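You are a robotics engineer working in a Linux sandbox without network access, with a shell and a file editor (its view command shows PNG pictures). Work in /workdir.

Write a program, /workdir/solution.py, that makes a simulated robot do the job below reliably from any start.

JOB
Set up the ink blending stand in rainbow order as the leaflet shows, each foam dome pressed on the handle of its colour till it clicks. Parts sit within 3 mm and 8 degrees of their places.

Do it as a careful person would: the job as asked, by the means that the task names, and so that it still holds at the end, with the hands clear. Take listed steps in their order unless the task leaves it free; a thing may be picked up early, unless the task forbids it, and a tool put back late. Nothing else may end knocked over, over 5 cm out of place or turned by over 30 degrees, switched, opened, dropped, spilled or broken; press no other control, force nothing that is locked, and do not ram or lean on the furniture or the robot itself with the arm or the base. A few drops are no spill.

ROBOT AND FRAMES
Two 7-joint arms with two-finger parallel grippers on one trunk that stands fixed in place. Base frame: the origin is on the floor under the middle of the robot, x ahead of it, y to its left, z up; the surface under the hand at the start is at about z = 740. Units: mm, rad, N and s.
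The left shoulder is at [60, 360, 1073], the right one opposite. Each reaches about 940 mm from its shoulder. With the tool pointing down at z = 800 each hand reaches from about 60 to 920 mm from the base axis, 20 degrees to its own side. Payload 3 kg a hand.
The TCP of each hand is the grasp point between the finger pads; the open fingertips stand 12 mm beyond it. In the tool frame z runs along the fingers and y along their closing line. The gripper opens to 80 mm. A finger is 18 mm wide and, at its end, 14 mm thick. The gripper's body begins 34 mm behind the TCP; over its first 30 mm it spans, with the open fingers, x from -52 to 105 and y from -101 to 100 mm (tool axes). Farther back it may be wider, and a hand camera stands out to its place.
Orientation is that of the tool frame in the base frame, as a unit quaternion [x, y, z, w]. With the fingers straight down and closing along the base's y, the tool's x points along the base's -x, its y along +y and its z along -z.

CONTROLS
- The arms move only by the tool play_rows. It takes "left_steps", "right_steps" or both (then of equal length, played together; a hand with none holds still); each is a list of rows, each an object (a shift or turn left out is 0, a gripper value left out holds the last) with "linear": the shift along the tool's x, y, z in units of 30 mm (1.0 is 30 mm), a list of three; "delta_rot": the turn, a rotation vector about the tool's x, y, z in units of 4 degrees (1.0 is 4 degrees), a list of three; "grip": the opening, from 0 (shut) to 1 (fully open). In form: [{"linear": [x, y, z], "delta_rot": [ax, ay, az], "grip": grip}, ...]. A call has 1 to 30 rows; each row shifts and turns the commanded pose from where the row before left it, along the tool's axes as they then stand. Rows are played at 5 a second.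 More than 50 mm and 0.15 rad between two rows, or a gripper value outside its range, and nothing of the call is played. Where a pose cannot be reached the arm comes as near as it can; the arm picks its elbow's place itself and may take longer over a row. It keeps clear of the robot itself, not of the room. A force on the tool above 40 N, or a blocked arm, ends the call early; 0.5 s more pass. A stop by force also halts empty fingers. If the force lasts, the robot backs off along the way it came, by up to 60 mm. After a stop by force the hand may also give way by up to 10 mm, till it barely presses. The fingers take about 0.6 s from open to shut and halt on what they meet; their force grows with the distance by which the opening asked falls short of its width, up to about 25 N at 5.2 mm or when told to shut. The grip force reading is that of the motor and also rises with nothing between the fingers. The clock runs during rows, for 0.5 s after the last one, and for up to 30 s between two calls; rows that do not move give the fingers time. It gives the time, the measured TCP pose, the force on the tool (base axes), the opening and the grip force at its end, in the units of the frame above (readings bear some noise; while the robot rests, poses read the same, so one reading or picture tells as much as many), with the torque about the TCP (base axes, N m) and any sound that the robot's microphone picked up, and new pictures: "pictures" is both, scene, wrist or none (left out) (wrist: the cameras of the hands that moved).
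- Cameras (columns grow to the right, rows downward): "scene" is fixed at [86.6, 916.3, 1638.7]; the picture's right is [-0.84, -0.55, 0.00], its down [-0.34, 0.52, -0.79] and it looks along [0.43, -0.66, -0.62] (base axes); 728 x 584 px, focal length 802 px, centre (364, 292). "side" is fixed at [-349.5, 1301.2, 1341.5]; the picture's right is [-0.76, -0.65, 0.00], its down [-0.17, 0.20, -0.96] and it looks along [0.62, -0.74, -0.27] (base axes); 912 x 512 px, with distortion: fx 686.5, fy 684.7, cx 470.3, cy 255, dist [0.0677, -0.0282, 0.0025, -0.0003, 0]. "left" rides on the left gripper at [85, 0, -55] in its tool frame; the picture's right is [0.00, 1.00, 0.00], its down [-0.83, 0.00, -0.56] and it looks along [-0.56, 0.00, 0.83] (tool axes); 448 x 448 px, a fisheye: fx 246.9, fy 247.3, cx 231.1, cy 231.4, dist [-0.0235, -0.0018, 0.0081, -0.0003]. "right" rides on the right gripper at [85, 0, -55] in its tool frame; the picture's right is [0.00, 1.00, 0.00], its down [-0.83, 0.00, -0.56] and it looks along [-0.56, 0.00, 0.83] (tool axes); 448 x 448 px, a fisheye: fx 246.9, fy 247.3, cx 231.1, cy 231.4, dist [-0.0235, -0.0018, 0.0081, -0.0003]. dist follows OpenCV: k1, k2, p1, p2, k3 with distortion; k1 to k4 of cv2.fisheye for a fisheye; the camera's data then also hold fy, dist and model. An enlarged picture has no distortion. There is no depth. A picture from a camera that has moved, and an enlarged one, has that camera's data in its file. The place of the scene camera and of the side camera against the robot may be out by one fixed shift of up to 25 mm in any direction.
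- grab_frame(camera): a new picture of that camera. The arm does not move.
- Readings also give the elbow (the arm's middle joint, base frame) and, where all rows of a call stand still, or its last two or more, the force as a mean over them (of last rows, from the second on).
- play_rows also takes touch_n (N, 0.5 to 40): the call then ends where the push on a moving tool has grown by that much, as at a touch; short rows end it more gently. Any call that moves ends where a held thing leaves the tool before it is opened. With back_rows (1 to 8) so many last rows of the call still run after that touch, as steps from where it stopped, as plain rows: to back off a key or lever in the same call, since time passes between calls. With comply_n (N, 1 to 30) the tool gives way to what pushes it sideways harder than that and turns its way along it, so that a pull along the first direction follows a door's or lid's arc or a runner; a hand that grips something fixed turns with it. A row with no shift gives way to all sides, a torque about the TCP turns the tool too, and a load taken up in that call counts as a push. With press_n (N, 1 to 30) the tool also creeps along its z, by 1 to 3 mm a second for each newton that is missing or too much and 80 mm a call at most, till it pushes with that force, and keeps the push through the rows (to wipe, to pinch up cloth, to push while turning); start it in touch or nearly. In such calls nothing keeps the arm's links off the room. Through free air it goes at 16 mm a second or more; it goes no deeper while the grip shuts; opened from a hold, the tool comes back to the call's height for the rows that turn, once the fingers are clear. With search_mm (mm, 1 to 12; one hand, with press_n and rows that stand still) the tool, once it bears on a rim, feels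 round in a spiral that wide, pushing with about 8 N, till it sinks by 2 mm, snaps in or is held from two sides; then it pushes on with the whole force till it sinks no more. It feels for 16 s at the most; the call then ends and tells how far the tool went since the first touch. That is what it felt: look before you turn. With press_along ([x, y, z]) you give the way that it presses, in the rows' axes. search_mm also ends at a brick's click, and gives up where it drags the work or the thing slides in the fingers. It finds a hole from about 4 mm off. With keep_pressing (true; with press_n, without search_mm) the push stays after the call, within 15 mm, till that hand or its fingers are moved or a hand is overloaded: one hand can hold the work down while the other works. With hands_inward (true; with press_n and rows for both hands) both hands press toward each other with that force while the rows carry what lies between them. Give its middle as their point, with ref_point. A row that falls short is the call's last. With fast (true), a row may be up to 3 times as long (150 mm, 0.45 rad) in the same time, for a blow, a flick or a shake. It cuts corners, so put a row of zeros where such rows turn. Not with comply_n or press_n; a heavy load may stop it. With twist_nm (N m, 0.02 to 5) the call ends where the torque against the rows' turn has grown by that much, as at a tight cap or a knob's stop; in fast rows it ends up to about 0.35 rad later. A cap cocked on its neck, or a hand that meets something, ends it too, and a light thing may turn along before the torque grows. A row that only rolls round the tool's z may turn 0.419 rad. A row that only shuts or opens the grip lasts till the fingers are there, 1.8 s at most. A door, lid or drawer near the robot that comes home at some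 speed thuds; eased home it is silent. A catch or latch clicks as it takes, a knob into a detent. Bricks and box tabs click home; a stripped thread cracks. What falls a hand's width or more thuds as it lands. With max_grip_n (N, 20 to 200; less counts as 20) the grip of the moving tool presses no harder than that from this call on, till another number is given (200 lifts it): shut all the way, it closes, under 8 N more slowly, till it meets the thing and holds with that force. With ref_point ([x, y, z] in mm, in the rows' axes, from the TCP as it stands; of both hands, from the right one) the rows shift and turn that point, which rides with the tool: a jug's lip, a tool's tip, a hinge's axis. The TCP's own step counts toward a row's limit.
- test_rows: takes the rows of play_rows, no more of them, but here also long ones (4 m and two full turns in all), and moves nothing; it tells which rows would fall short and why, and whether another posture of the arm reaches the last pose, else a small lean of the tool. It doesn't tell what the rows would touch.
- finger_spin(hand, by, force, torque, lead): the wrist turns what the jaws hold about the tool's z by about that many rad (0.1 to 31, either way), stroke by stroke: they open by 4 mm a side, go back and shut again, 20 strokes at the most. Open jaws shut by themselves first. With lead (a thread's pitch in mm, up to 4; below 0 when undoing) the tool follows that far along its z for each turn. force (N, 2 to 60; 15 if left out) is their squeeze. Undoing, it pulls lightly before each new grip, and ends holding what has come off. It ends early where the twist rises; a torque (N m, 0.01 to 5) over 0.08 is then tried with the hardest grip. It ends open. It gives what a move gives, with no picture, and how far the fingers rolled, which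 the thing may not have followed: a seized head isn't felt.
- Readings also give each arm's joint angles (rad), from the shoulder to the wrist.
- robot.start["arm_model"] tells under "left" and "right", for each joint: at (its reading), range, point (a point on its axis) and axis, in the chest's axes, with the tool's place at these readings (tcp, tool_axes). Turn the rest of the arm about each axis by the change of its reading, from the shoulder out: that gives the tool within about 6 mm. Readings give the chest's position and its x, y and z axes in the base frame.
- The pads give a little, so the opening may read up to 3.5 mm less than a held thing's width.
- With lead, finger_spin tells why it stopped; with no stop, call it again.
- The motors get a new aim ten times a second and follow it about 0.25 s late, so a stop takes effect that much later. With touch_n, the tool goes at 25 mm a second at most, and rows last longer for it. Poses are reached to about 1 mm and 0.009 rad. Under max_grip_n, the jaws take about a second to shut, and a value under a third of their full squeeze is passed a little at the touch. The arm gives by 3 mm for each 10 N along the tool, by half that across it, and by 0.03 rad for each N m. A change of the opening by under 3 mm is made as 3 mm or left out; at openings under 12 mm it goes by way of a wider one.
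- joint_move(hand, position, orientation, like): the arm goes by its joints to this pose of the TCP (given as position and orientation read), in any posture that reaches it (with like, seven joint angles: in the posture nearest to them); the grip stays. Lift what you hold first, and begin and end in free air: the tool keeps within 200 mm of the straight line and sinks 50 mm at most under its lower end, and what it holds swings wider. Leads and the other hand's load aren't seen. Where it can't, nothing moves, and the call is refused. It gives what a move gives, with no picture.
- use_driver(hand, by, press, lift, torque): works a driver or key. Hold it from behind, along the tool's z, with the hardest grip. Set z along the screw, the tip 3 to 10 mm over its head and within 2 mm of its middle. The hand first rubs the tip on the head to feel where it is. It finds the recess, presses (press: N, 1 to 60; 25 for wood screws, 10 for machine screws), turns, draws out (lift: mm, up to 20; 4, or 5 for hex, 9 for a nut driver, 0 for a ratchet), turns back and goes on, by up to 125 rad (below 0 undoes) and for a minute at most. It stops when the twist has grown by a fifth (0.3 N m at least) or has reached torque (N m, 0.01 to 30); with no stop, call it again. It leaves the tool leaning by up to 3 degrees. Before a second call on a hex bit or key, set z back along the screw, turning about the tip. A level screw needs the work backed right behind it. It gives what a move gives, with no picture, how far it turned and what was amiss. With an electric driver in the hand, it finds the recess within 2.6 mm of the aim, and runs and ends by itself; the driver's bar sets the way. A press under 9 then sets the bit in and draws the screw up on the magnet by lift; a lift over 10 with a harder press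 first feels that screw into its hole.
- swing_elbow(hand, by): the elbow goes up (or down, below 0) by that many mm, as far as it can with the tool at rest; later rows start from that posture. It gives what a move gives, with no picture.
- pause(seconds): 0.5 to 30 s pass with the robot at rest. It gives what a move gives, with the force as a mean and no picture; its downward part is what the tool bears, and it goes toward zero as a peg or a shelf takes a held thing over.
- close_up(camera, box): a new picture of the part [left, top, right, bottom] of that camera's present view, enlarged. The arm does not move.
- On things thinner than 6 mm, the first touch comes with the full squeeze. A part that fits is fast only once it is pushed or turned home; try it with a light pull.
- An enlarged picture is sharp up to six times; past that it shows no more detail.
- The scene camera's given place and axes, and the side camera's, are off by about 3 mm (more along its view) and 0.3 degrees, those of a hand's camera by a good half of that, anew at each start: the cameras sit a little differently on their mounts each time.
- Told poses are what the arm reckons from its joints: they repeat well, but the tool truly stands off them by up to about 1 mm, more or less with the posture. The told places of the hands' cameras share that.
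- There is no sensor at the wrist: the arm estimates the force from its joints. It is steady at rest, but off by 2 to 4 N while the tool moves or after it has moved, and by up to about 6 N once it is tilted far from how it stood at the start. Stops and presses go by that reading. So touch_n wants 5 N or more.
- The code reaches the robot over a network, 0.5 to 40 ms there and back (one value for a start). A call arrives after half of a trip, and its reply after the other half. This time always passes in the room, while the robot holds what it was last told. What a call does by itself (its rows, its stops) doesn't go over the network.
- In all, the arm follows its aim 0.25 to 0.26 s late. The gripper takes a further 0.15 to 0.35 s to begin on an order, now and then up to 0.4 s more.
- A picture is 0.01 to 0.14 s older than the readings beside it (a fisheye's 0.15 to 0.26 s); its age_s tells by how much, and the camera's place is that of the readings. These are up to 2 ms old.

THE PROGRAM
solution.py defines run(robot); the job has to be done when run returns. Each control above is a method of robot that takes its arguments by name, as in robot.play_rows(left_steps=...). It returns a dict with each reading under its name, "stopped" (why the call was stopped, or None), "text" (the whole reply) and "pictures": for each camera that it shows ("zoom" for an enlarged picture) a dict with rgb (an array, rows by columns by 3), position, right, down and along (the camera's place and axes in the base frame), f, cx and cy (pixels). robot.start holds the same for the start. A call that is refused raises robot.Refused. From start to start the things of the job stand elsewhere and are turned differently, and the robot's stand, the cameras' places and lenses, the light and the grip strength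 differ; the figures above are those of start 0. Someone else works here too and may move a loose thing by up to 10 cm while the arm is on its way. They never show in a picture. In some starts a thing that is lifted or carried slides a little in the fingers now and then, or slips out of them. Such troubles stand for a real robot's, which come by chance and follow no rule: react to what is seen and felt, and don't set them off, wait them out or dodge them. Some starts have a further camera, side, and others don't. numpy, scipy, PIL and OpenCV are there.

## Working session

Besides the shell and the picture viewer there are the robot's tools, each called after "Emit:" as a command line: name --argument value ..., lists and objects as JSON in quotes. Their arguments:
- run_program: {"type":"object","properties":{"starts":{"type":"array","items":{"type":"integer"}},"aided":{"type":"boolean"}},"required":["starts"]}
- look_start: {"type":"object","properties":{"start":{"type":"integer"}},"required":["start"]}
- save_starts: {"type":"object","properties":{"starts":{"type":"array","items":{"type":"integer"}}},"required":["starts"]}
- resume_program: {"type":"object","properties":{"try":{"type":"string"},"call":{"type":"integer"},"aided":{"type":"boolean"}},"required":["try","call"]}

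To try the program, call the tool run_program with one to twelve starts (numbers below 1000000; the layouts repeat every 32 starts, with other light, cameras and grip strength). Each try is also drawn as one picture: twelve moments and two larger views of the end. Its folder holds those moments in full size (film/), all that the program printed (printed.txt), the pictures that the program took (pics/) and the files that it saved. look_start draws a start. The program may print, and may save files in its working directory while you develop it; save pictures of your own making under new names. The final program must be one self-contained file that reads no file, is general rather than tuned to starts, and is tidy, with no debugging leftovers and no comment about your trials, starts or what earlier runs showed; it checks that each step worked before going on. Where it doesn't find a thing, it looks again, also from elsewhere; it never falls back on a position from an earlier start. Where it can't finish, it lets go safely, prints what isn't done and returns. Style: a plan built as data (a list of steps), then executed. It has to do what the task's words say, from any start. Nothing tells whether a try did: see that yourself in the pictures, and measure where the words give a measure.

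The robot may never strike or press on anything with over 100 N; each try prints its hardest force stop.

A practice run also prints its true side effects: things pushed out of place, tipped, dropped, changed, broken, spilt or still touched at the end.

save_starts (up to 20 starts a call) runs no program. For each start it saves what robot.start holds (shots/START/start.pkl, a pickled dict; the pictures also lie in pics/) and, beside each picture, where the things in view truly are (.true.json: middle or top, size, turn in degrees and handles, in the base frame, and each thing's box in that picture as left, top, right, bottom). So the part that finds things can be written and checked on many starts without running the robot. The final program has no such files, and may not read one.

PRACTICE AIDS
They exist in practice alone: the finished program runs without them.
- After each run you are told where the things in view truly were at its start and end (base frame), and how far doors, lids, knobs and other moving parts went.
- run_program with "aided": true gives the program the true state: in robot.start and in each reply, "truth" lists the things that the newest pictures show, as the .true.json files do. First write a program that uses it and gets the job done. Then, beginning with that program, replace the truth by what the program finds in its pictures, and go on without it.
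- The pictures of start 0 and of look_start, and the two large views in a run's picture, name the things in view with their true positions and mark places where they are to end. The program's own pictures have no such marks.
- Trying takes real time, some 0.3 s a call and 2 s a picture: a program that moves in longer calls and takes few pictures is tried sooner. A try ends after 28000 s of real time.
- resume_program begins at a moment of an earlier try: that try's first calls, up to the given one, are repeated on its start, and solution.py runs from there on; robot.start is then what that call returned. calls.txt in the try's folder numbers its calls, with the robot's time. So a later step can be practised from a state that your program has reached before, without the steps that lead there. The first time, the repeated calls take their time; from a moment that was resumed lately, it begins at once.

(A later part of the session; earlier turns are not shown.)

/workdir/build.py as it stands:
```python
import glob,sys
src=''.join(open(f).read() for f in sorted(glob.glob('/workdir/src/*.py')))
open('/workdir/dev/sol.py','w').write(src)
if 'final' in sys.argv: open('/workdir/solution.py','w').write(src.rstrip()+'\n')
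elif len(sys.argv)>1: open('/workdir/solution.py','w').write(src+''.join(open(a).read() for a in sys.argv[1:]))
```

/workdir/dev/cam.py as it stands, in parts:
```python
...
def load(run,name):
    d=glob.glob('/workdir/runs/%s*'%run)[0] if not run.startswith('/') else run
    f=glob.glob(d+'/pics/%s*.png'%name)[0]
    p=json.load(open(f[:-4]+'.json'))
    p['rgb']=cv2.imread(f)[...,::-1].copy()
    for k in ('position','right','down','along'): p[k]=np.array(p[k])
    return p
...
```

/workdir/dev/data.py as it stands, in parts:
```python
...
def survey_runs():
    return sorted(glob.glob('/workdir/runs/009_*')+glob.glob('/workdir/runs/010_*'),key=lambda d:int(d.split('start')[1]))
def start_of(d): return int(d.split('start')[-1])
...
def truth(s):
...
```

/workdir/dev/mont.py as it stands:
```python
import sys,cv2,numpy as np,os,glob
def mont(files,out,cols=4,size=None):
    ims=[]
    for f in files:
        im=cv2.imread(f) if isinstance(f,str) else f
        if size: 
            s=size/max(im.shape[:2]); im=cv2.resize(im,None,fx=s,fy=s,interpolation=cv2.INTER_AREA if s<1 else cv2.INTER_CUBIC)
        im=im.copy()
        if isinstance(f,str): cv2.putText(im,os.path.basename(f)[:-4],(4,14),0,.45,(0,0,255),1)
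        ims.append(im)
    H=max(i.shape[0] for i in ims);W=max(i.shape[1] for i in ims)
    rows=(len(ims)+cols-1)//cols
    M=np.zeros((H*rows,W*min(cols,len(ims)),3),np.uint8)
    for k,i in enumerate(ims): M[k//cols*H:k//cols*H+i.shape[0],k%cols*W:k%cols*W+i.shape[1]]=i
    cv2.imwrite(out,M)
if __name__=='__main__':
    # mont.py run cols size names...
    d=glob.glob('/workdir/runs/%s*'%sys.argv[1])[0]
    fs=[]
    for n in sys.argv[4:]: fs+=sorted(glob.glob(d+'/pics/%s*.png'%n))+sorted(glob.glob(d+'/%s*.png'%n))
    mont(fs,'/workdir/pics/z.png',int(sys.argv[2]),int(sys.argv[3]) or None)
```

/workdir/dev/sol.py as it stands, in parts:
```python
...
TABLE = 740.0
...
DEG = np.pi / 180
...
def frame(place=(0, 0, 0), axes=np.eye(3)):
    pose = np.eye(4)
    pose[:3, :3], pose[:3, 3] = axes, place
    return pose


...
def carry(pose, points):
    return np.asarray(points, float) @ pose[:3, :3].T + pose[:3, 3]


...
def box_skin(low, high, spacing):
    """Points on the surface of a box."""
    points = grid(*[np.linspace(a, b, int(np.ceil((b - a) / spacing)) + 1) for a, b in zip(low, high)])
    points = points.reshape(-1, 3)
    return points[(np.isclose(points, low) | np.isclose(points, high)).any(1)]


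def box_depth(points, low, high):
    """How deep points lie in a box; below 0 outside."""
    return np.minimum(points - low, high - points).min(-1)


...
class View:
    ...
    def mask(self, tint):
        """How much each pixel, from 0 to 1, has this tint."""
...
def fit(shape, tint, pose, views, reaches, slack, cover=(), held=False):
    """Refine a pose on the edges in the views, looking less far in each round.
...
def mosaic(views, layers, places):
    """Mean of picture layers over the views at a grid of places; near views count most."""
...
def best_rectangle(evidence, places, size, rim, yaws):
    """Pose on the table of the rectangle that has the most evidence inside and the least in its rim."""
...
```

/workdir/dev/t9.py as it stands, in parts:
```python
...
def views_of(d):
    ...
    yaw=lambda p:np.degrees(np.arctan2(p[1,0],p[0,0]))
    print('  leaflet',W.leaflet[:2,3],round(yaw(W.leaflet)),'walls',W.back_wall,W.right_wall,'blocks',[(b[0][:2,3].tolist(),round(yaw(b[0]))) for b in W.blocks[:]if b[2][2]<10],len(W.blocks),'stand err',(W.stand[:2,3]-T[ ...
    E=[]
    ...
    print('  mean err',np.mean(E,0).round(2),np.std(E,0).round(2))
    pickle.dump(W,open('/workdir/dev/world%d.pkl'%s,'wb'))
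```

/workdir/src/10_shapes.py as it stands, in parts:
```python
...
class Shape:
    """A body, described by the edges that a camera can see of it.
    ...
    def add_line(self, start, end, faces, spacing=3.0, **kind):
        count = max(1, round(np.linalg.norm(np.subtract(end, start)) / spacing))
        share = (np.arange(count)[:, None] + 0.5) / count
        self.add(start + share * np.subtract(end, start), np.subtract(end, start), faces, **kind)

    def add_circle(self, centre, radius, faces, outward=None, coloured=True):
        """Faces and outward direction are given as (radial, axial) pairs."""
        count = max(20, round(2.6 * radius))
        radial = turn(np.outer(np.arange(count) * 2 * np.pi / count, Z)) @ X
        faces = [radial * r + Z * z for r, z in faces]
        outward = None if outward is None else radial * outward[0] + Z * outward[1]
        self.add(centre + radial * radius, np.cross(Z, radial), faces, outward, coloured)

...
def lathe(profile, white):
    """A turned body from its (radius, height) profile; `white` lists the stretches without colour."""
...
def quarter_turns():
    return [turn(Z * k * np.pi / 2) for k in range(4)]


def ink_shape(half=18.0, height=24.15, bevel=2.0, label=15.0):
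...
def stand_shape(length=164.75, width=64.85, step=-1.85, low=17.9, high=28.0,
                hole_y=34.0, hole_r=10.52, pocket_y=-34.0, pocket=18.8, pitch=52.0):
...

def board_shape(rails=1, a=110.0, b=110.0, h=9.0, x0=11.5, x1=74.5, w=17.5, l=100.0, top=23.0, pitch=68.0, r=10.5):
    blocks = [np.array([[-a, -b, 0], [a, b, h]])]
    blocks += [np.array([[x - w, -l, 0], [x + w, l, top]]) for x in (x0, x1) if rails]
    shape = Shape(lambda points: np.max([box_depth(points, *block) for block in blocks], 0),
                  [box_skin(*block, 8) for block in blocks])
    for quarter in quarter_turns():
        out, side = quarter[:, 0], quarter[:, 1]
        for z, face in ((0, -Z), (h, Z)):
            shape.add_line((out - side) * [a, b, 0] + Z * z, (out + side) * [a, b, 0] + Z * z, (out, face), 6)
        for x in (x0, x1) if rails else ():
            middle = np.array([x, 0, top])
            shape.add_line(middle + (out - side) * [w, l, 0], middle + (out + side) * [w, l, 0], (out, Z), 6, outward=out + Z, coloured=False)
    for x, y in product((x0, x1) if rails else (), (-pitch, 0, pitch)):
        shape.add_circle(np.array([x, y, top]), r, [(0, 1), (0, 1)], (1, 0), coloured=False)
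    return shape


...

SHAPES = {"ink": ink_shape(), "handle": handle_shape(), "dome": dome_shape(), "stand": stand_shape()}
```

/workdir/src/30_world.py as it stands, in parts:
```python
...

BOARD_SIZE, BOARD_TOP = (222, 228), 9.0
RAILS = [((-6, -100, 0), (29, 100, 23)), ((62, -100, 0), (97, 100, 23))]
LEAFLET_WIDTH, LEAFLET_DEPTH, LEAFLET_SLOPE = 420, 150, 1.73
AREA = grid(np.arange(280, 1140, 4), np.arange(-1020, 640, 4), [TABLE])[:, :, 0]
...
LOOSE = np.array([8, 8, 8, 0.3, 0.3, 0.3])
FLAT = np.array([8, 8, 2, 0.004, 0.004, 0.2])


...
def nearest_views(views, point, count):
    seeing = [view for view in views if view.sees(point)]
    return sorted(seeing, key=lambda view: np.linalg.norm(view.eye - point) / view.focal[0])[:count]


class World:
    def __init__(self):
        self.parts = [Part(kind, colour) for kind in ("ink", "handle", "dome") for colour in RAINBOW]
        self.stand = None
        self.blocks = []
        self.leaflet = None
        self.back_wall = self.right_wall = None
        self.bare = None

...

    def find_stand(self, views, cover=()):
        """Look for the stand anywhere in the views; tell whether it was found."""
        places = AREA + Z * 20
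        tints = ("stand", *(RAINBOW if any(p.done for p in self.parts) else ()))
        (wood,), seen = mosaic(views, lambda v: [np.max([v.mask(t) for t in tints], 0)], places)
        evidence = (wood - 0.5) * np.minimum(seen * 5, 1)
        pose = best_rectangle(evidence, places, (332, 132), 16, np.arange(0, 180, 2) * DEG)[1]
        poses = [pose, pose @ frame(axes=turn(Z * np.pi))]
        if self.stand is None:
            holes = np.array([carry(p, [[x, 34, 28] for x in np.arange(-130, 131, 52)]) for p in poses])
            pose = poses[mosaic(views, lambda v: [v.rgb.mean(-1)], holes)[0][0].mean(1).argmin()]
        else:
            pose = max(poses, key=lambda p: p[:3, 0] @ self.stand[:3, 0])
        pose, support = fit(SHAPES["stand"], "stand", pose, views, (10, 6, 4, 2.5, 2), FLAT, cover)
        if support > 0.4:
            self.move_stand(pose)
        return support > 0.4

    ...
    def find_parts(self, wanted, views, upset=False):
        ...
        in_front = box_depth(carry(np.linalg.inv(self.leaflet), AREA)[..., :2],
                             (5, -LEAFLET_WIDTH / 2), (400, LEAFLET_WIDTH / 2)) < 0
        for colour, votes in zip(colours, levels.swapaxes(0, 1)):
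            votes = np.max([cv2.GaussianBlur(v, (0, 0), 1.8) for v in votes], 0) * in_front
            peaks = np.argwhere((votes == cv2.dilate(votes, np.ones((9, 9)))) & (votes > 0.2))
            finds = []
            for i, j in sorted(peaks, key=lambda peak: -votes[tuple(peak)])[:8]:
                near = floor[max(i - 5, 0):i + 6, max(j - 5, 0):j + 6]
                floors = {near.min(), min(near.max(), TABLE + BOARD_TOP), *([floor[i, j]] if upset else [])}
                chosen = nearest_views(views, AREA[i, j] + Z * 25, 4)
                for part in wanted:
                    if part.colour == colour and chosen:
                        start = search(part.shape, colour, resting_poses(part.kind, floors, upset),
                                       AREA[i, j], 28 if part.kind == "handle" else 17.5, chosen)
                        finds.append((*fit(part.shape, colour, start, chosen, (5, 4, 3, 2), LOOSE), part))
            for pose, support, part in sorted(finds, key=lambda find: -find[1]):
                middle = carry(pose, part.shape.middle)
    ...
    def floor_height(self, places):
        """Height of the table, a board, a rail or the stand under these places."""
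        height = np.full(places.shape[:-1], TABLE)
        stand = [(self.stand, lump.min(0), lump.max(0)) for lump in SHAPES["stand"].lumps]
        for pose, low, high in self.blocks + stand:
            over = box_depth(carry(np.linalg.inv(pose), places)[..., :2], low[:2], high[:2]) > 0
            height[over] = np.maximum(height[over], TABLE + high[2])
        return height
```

View /workdir/pics/z.png

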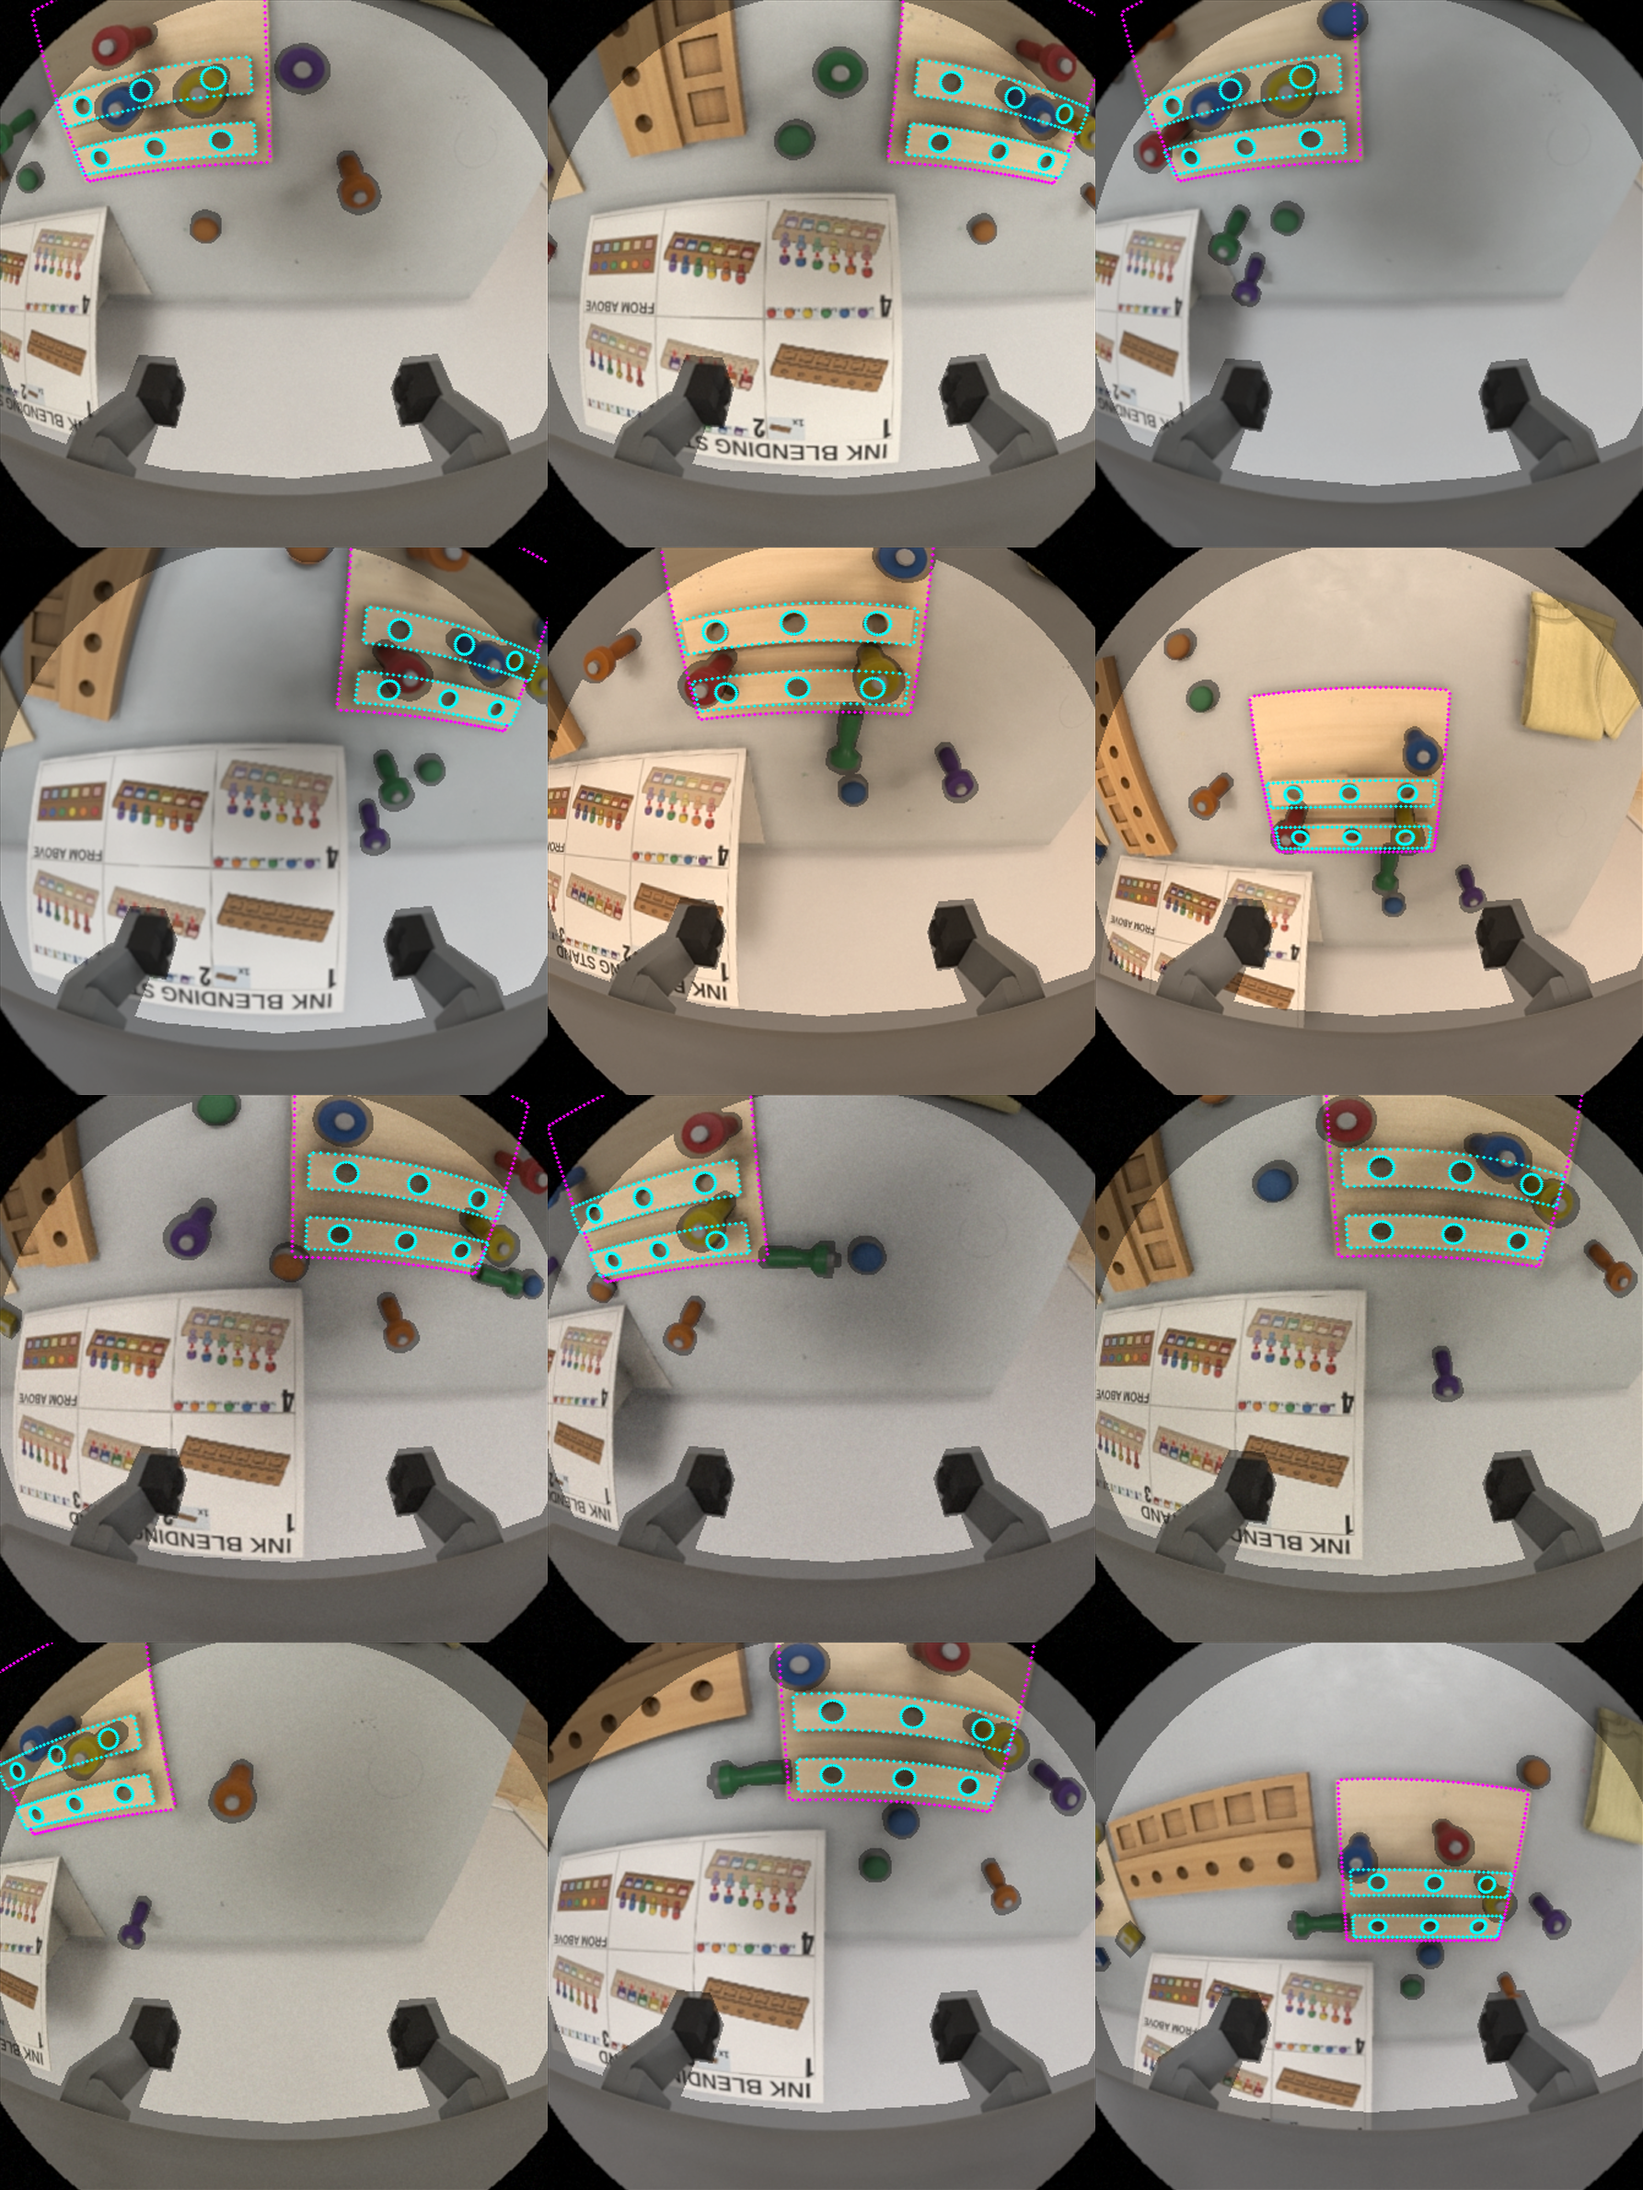

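```bash
cd /workdir; python3 - <<'E'
import sys; sys.path.insert(0,'dev')
from data import *
for s in range(16):
    T=truth(s)
    print(s,[(k[0][0]+k[1][0],int(t['foot_top_z'][0]),t['tilt']) for k,t in T.items() if k!='stand' and t['foot_top_z'][0]>741],T['stand']['foot_top_z'])
E
```

```text
0 [('hr', 749, 0), ('io', 749, 0), ('hy', 749, 0), ('ig', 749, 0), ('hb', 749, 0), ('ip', 749, 0), ('dy', 749, 0)] [740.0, 768.0]
1 [('ir', 749, 0), ('hr', 749, 0), ('io', 749, 0), ('hy', 749, 0), ('ig', 749, 0), ('hb', 749, 0), ('ip', 749, 0), ('dy', 749, 0)] [740.0, 768.0]
2 [('hr', 749, 0), ('io', 749, 0), ('iy', 749, 0), ('hy', 749, 0), ('ig', 749, 0), ('hb', 749, 0), ('ip', 749, 0), ('dr', 749, 0)] [740.0, 768.0]
3 [('ir', 749, 0), ('hr', 749, 0), ('io', 749, 0), ('hy', 749, 0), ('ig', 749, 0), ('hb', 749, 0), ('ip', 749, 0)] [740.0, 768.0]
4 [('ir', 749, 0), ('hr', 749, 0), ('io', 749, 0), ('hy', 749, 0), ('ig', 749, 0), ('hb', 749, 0), ('ip', 749, 0), ('hp', 749, 0)] [740.0, 768.0]
5 [('hr', 749, 0), ('io', 749, 0), ('ho', 749, 0), ('iy', 749, 0), ('hy', 749, 0), ('ig', 749, 0), ('ib', 749, 0), ('hb', 749, 0), ('ip', 749, 0), ('dr', 749, 0), ('dy', 749, 0)] [740.0, 768.0]
6 [('hr', 749, 0), ('io', 749, 0), ('hy', 749, 0), ('ig', 749, 0), ('hb', 749, 0), ('ip', 749, 0), ('hp', 749, 0), ('dy', 749, 0)] [740.0, 768.0]
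7 [('hr', 749, 0), ('io', 749, 0), ('hy', 749, 0), ('ig', 749, 0), ('hb', 749, 0), ('ip', 749, 0), ('dr', 749, 0)] [740.0, 768.0]
8 [('hr', 749, 0), ('io', 749, 0), ('hy', 749, 0), ('ig', 749, 0), ('hb', 749, 0), ('ip', 749, 0), ('dr', 749, 0), ('dy', 749, 0)] [740.0, 768.0]
9 [('hr', 749, 0), ('io', 749, 0), ('iy', 749, 0), ('hy', 749, 0), ('ig', 749, 0), ('hb', 749, 0), ('ip', 749, 0), ('dr', 749, 0), ('dy', 749, 0)] [740.0, 768.0]
10 [('hr', 749, 0), ('io', 749, 0), ('hy', 749, 0), ('ig', 749, 0), ('hb', 749, 0), ('ip', 749, 0), ('hp', 749, 0)] [740.0, 768.0]
11 [('hr', 749, 0), ('io', 749, 0), ('hy', 749, 0), ('ig', 749, 0), ('hg', 749, 0), ('hb', 749, 0), ('ip', 749, 0), ('dr', 749, 0), ('dy', 749, 0)] [740.0, 768.0]
12 [('hr', 749, 0), ('io', 749, 0), ('hy', 749, 0), ('ig', 749, 0), ('hb', 749, 0), ('ip', 749, 0), ('dr', 749, 0)] [740.0, 768.0]
13 [('hr', 749, 0), ('io', 749, 0), ('hy', 749, 0), ('ig', 749, 0), ('hb', 749, 0), ('ip', 749, 0), ('dy', 749, 0)] [740.0, 768.0]
14 [('ir', 749, 0), ('hr', 749, 0), ('io', 749, 0), ('hy', 749, 0), ('ig', 749, 0), ('hb', 749, 0), ('ip', 749, 0), ('do', 749, 0)] [740.0, 768.0]
15 [('hr', 749, 0), ('io', 749, 0), ('hy', 749, 0), ('ig', 749, 0), ('hb', 749, 0), ('ip', 749, 0), ('do', 749, 0), ('dy', 749, 0)] [740.0, 768.0]
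```

```bash
cd /workdir; python3 - <<'E'
s=open('src/10_shapes.py').read()
a=s.index('def board_shape'); b=s.index('SHAPES =')
s=s[:a]+'''def board_shape(rails=()):
    half, rail = np.array([109.5, 112, 0]), np.array([17, 100, 0])
    blocks = [np.array([-half, half + Z * 9])] + [X * x + np.array([-rail, rail + Z * 24.5]) for x in rails]
    shape = Shape(lambda points: np.max([box_depth(points, *block) for block in blocks], 0),
                  [box_skin(*block, 8) for block in blocks])
    for quarter, (z, face) in product(quarter_turns(), ((0, -Z), (9, Z))):
        out, side = quarter[:, 0], quarter[:, 1]
        shape.add_line((out - side) * half + Z * z, (out + side) * half + Z * z, (out, face), 6)
    for x, y in product(rails, (-68, 0, 68)):
        shape.add_circle(np.array([x, y, 24.5]), 10.5, [(0, 1), (0, 1)], (1, 0), coloured=False)
    return shape


RAILS = (10.5, 73.5)
SHAPES = {
    "stand": stand_shape(), "board": board_shape(), "rack": board_shape(RAILS), "ink": ink_shape(),
    "handle": lathe([(0, 0), (8.35, 0), (9.64, 1.1), (9.91, 24), (7.41, 35.3), (7.97, 43.3), (15.77, 50.5),
                     (15.77, 61.75), (15.52, 62), (6.06, 62), (6.06, 67.1), (4.7, 68.5), (0, 68.5)], white=(9, 10, 11)),
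    "dome": lathe([(0, 0), (15.83, 0), (15.83, 7.18), (15.9, 13.9), (13.4, 18.9), (7.5, 22), (0.5, 23), (0, 23)],
                  white=(0, 1)),
}
'''
open('src/10_shapes.py','w').write(s)

s=open('src/30_world.py').read()
a=s.index('        self.blocks = []\n        half'); b=s.index('    def find_stand')
s=s[:a]+'''        boards = []
        for _ in range(2):
            score, pose = best_rectangle(board, AREA, (222, 228), 14, np.arange(-45, 45, 1.5) * DEG)
            if score > 0.25:
                boards.append([pose @ frame(axes=quarter) for quarter in quarter_turns()])
                board = board * (np.linalg.norm(AREA - pose[:3, 3], axis=-1) > 160)
        holes = np.array([[x, y, 24] for x, y in product(RAILS, (-68, 0, 68))])
        self.boards = []
        for poses in boards:
            places = np.array([carry(pose, np.vstack([holes, holes + Y * 24])) for pose in poses])
            value = mosaic(views, lambda v: [v.hsv[..., 2]], places)[0][0]
            dark_holes = (value[:, :6] < 0.42 * np.median(value[:, 6:])).sum(1)
            kind, pose = ("rack", poses[dark_holes.argmax()]) if dark_holes.max() > 1 else ("board", poses[0])
            near = nearest_views(views, pose[:3, 3], 4)
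            self.boards.append((SHAPES[kind], fit(SHAPES[kind], "board", pose, near, (8, 5, 3, 2.5), ON_TABLE)[0]))

'''+s[b:]
s=s.replace('''BOARD_SIZE, BOARD_TOP = (222, 228), 9.0
RAILS = [((-6, -100, 0), (29, 100, 23)), ((62, -100, 0), (97, 100, 23))]
''','BOARD_TOP = TABLE + 9\n').replace('TABLE + BOARD_TOP','BOARD_TOP').replace('self.blocks = []','self.boards = []')
s=s.replace('FLAT = np.array([8, 8, 2, 0.004, 0.004, 0.2])','FLAT = np.array([8, 8, 2, 0.004, 0.004, 0.2])\nON_TABLE = np.array([8, 8, 0.01, 1e-4, 1e-4, 0.2])')
a=s.index('        stand = [(self.stand, lump'); b=s.index('        return height')
s=s[:a]+'''        for shape, pose in self.boards + [(SHAPES["stand"], self.stand)]:
            local = carry(np.linalg.inv(pose), places)[..., :2]
            for lump in shape.lumps:
                over = box_depth(local, lump.min(0)[:2], lump.max(0)[:2]) > 0
                height[over] = np.maximum(height[over], TABLE + lump[:, 2].max())
'''+s[b:]
open('src/30_world.py','w').write(s)
s=open('dev/t9.py').read()
s=s.replace("""'blocks',[(b[0][:2,3].tolist(),round(yaw(b[0]))) for b in W.blocks[:]if b[2][2]<10],len(W.blocks),""","""'boards',[(len(sh.lumps),P[:2,3].round(1).tolist(),round(yaw(P),1).item()) for sh,P in W.boards],""")
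s=s.replace("    pickle.dump(W,","    W.boards=[('rack' if len(sh.lumps)>1 else 'board',P) for sh,P in W.boards]\n    pickle.dump(W,")
open('dev/t9.py','w').write(s)
E
python3 build.py; (python3 dev/t9.py 0 1 2 3 4 5 6 7 8 > /tmp/a.txt &  python3 dev/t9.py 9 10 11 12 13 14 15 38 39 > /tmp/b.txt; wait); cat /tmp/a.txt /tmp/b.txt | grep  "boards\|MISS\|Err" | sed 's/.*boards//; s/stand err.*//'
```

```text
 [(1, [666.7, 219.7], 0.3), (1, [662.9, -396.6], 0.0)] 
 [(1, [666.1, 118.3], 0.2), (1, [676.7, -480.6], 0.5)] 
 [(1, [666.0, 167.4], 0.4), (1, [663.7, -448.2], -0.0)] 
  MISSING yellow ink
 [(1, [664.6, 221.9], 0.0), (1, [664.4, -400.7], 0.3)] 
 [(1, [663.7, -548.6], 0.2), (3, [655.1, 73.3], -2.7)] 
 [(1, [666.7, 218.1], 0.2), (1, [663.7, -398.6], 0.3)] 
 [(1, [714.4, -398.8], -0.1), (1, [726.0, 239.9], 5.2)] 
 [(3, [666.2, 21.0], -0.4), (1, [664.8, -600.2], 0.2)] 
 [(1, [688.6, 224.7], 3.9), (1, [713.9, -396.4], 0.1)] 
 [(3, [665.1, 119.6], -0.3), (1, [665.2, -499.1], 0.3)] 
 [(1, [665.3, -499.3], -0.2), (1, [665.9, 118.5], 0.3)] 
 [(1, [663.8, -498.8], 0.1), (3, [665.7, 120.6], 0.0)] 
 [(3, [667.4, 169.0], -0.0), (1, [663.7, -446.8], 0.0)] 
 [(1, [664.5, 119.0], -0.0), (1, [662.9, -499.2], 0.1)] 
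 [(1, [663.4, 209.8], 1.1), (1, [664.5, -398.0], -0.4)] 
 [(1, [657.9, -462.1], -7.8), (1, [666.5, 169.8], 0.1)] 
  MISSING yellow ink
 [(1, [712.9, -398.8], 0.2), (1, [725.0, 240.3], 5.2)] 
 [(3, [665.2, 20.3], -0.4), (1, [663.9, -597.0], -0.2)] 
```

```bash
cd /workdir; cat > dev/t13.py <<'E'
import sys; sys.path.insert(0,'/workdir/dev')
from t9 import *
import io,contextlib
from itertools import product
for d in survey_runs()[:13]:
    s=start_of(d)
    with contextlib.redirect_stdout(io.StringIO()): V=views_of(d)
    W=pickle.load(open('dev/world%d.pkl'%s,'rb'))
    holes = np.array([[x, y, 24] for x, y in product(S.RAILS, (-68, 0, 68))])
    out=[]
    for _,P in sorted(W.boards,key=lambda b:-b[1][1,3]):
        places=np.array([S.carry(P@S.frame(axes=q),np.vstack([holes,holes+S.Y*24])) for q in S.quarter_turns()])
        v=S.mosaic(S.nearest_views(V,P[:3,3],4),lambda v:[v.hsv[...,2], np.max([v.mask(c) for c in S.RAINBOW],0)],places)[0]
        r=v[0][:,:6]/np.median(v[0][:,6:]); k=r.mean(1).argmin()
        out+=[r[k].round(2),v[1][k,:6].round(1)]
    print(s,*out)
E
python3 dev/t13.py
```

```text
0 [0.42 0.53 0.87 0.41 0.47 0.41] [0. 1. 1. 0. 0. 0.] [0.57 1.03 1.01 1.   0.96 0.84] [0.7 0.  0.  0.  0.  0. ]
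1 [0.39 0.4  0.82 0.36 0.35 0.42] [0.  0.2 1.  0.  0.  0. ] [0.89 0.53 0.93 0.89 1.09 0.86] [0.5 0.6 0.  0.  0.  0. ]
2 [0.37 0.4  0.79 0.31 0.39 0.46] [0. 0. 1. 0. 0. 0.] [0.89 0.6  0.89 1.17 1.1  1.14] [0.  0.6 0.6 0.  1.  0. ]
3 [0.65 0.47 0.9  0.41 0.44 0.4 ] [1. 0. 1. 0. 0. 0.] [0.71 1.05 1.03 1.11 0.82 1.12] [0.  0.  0.  0.  0.2 0.4]
4 [0.9  0.42 0.71 0.51 0.37 0.32] [1.  0.  1.  0.2 0.  0. ] [0.72 1.08 1.06 1.02 0.92 1.03] [0.3 0.  0.  0.  0.  0. ]
5 [0.42 0.58 0.9  0.43 0.48 0.41] [0.  1.  1.  0.2 0.  0. ] [0.57 0.65 0.92 1.17 1.09 1.09] [0.8 0.5 0.8 0.  0.  0. ]
6 [0.72 0.62 0.86 0.47 0.48 0.43] [1. 1. 1. 0. 0. 0.] [1.05 0.74 0.9  1.03 0.49 0.83] [0.  0.6 1.  0.  0.  0. ]
7 [0.52 0.46 0.37 0.38 0.39 0.73] [0.  0.  0.  0.3 0.  0.7] [0.81 0.57 0.78 1.16 1.07 1.  ] [0.  0.3 0.6 0.  0.  1. ]
8 [0.7  0.57 0.88 0.44 0.48 0.4 ] [1. 1. 1. 0. 0. 0.] [0.55 1.04 1.04 0.92 1.07 1.13] [0.9 0.  0.5 1.  1.  0. ]
9 [0.4  0.39 0.79 0.34 0.33 0.41] [0. 0. 1. 0. 0. 0.] [0.98 0.62 1.11 0.84 1.04 1.02] [0.  0.4 0.  0.  0.  0. ]
10 [0.48 0.66 0.46 0.37 0.36 0.45] [0. 1. 0. 0. 0. 0.] [0.56 1.02 0.77 1.12 0.89 0.95] [1.  0.  0.8 0.  0.  0. ]
11 [0.39 0.38 0.43 0.35 0.37 0.53] [0.  0.  0.  0.  0.  0.2] [0.61 1.03 0.75 1.16 1.1  0.96] [0.7 0.  0.7 0.  0.  1. ]
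12 [0.35 0.43 0.46 0.3  0.41 0.6 ] [0.  0.  0.  0.  0.  0.5] [0.45 0.62 1.07 0.95 0.89 1.1 ] [0.6 0.4 0.  1.  1.  0. ]
```

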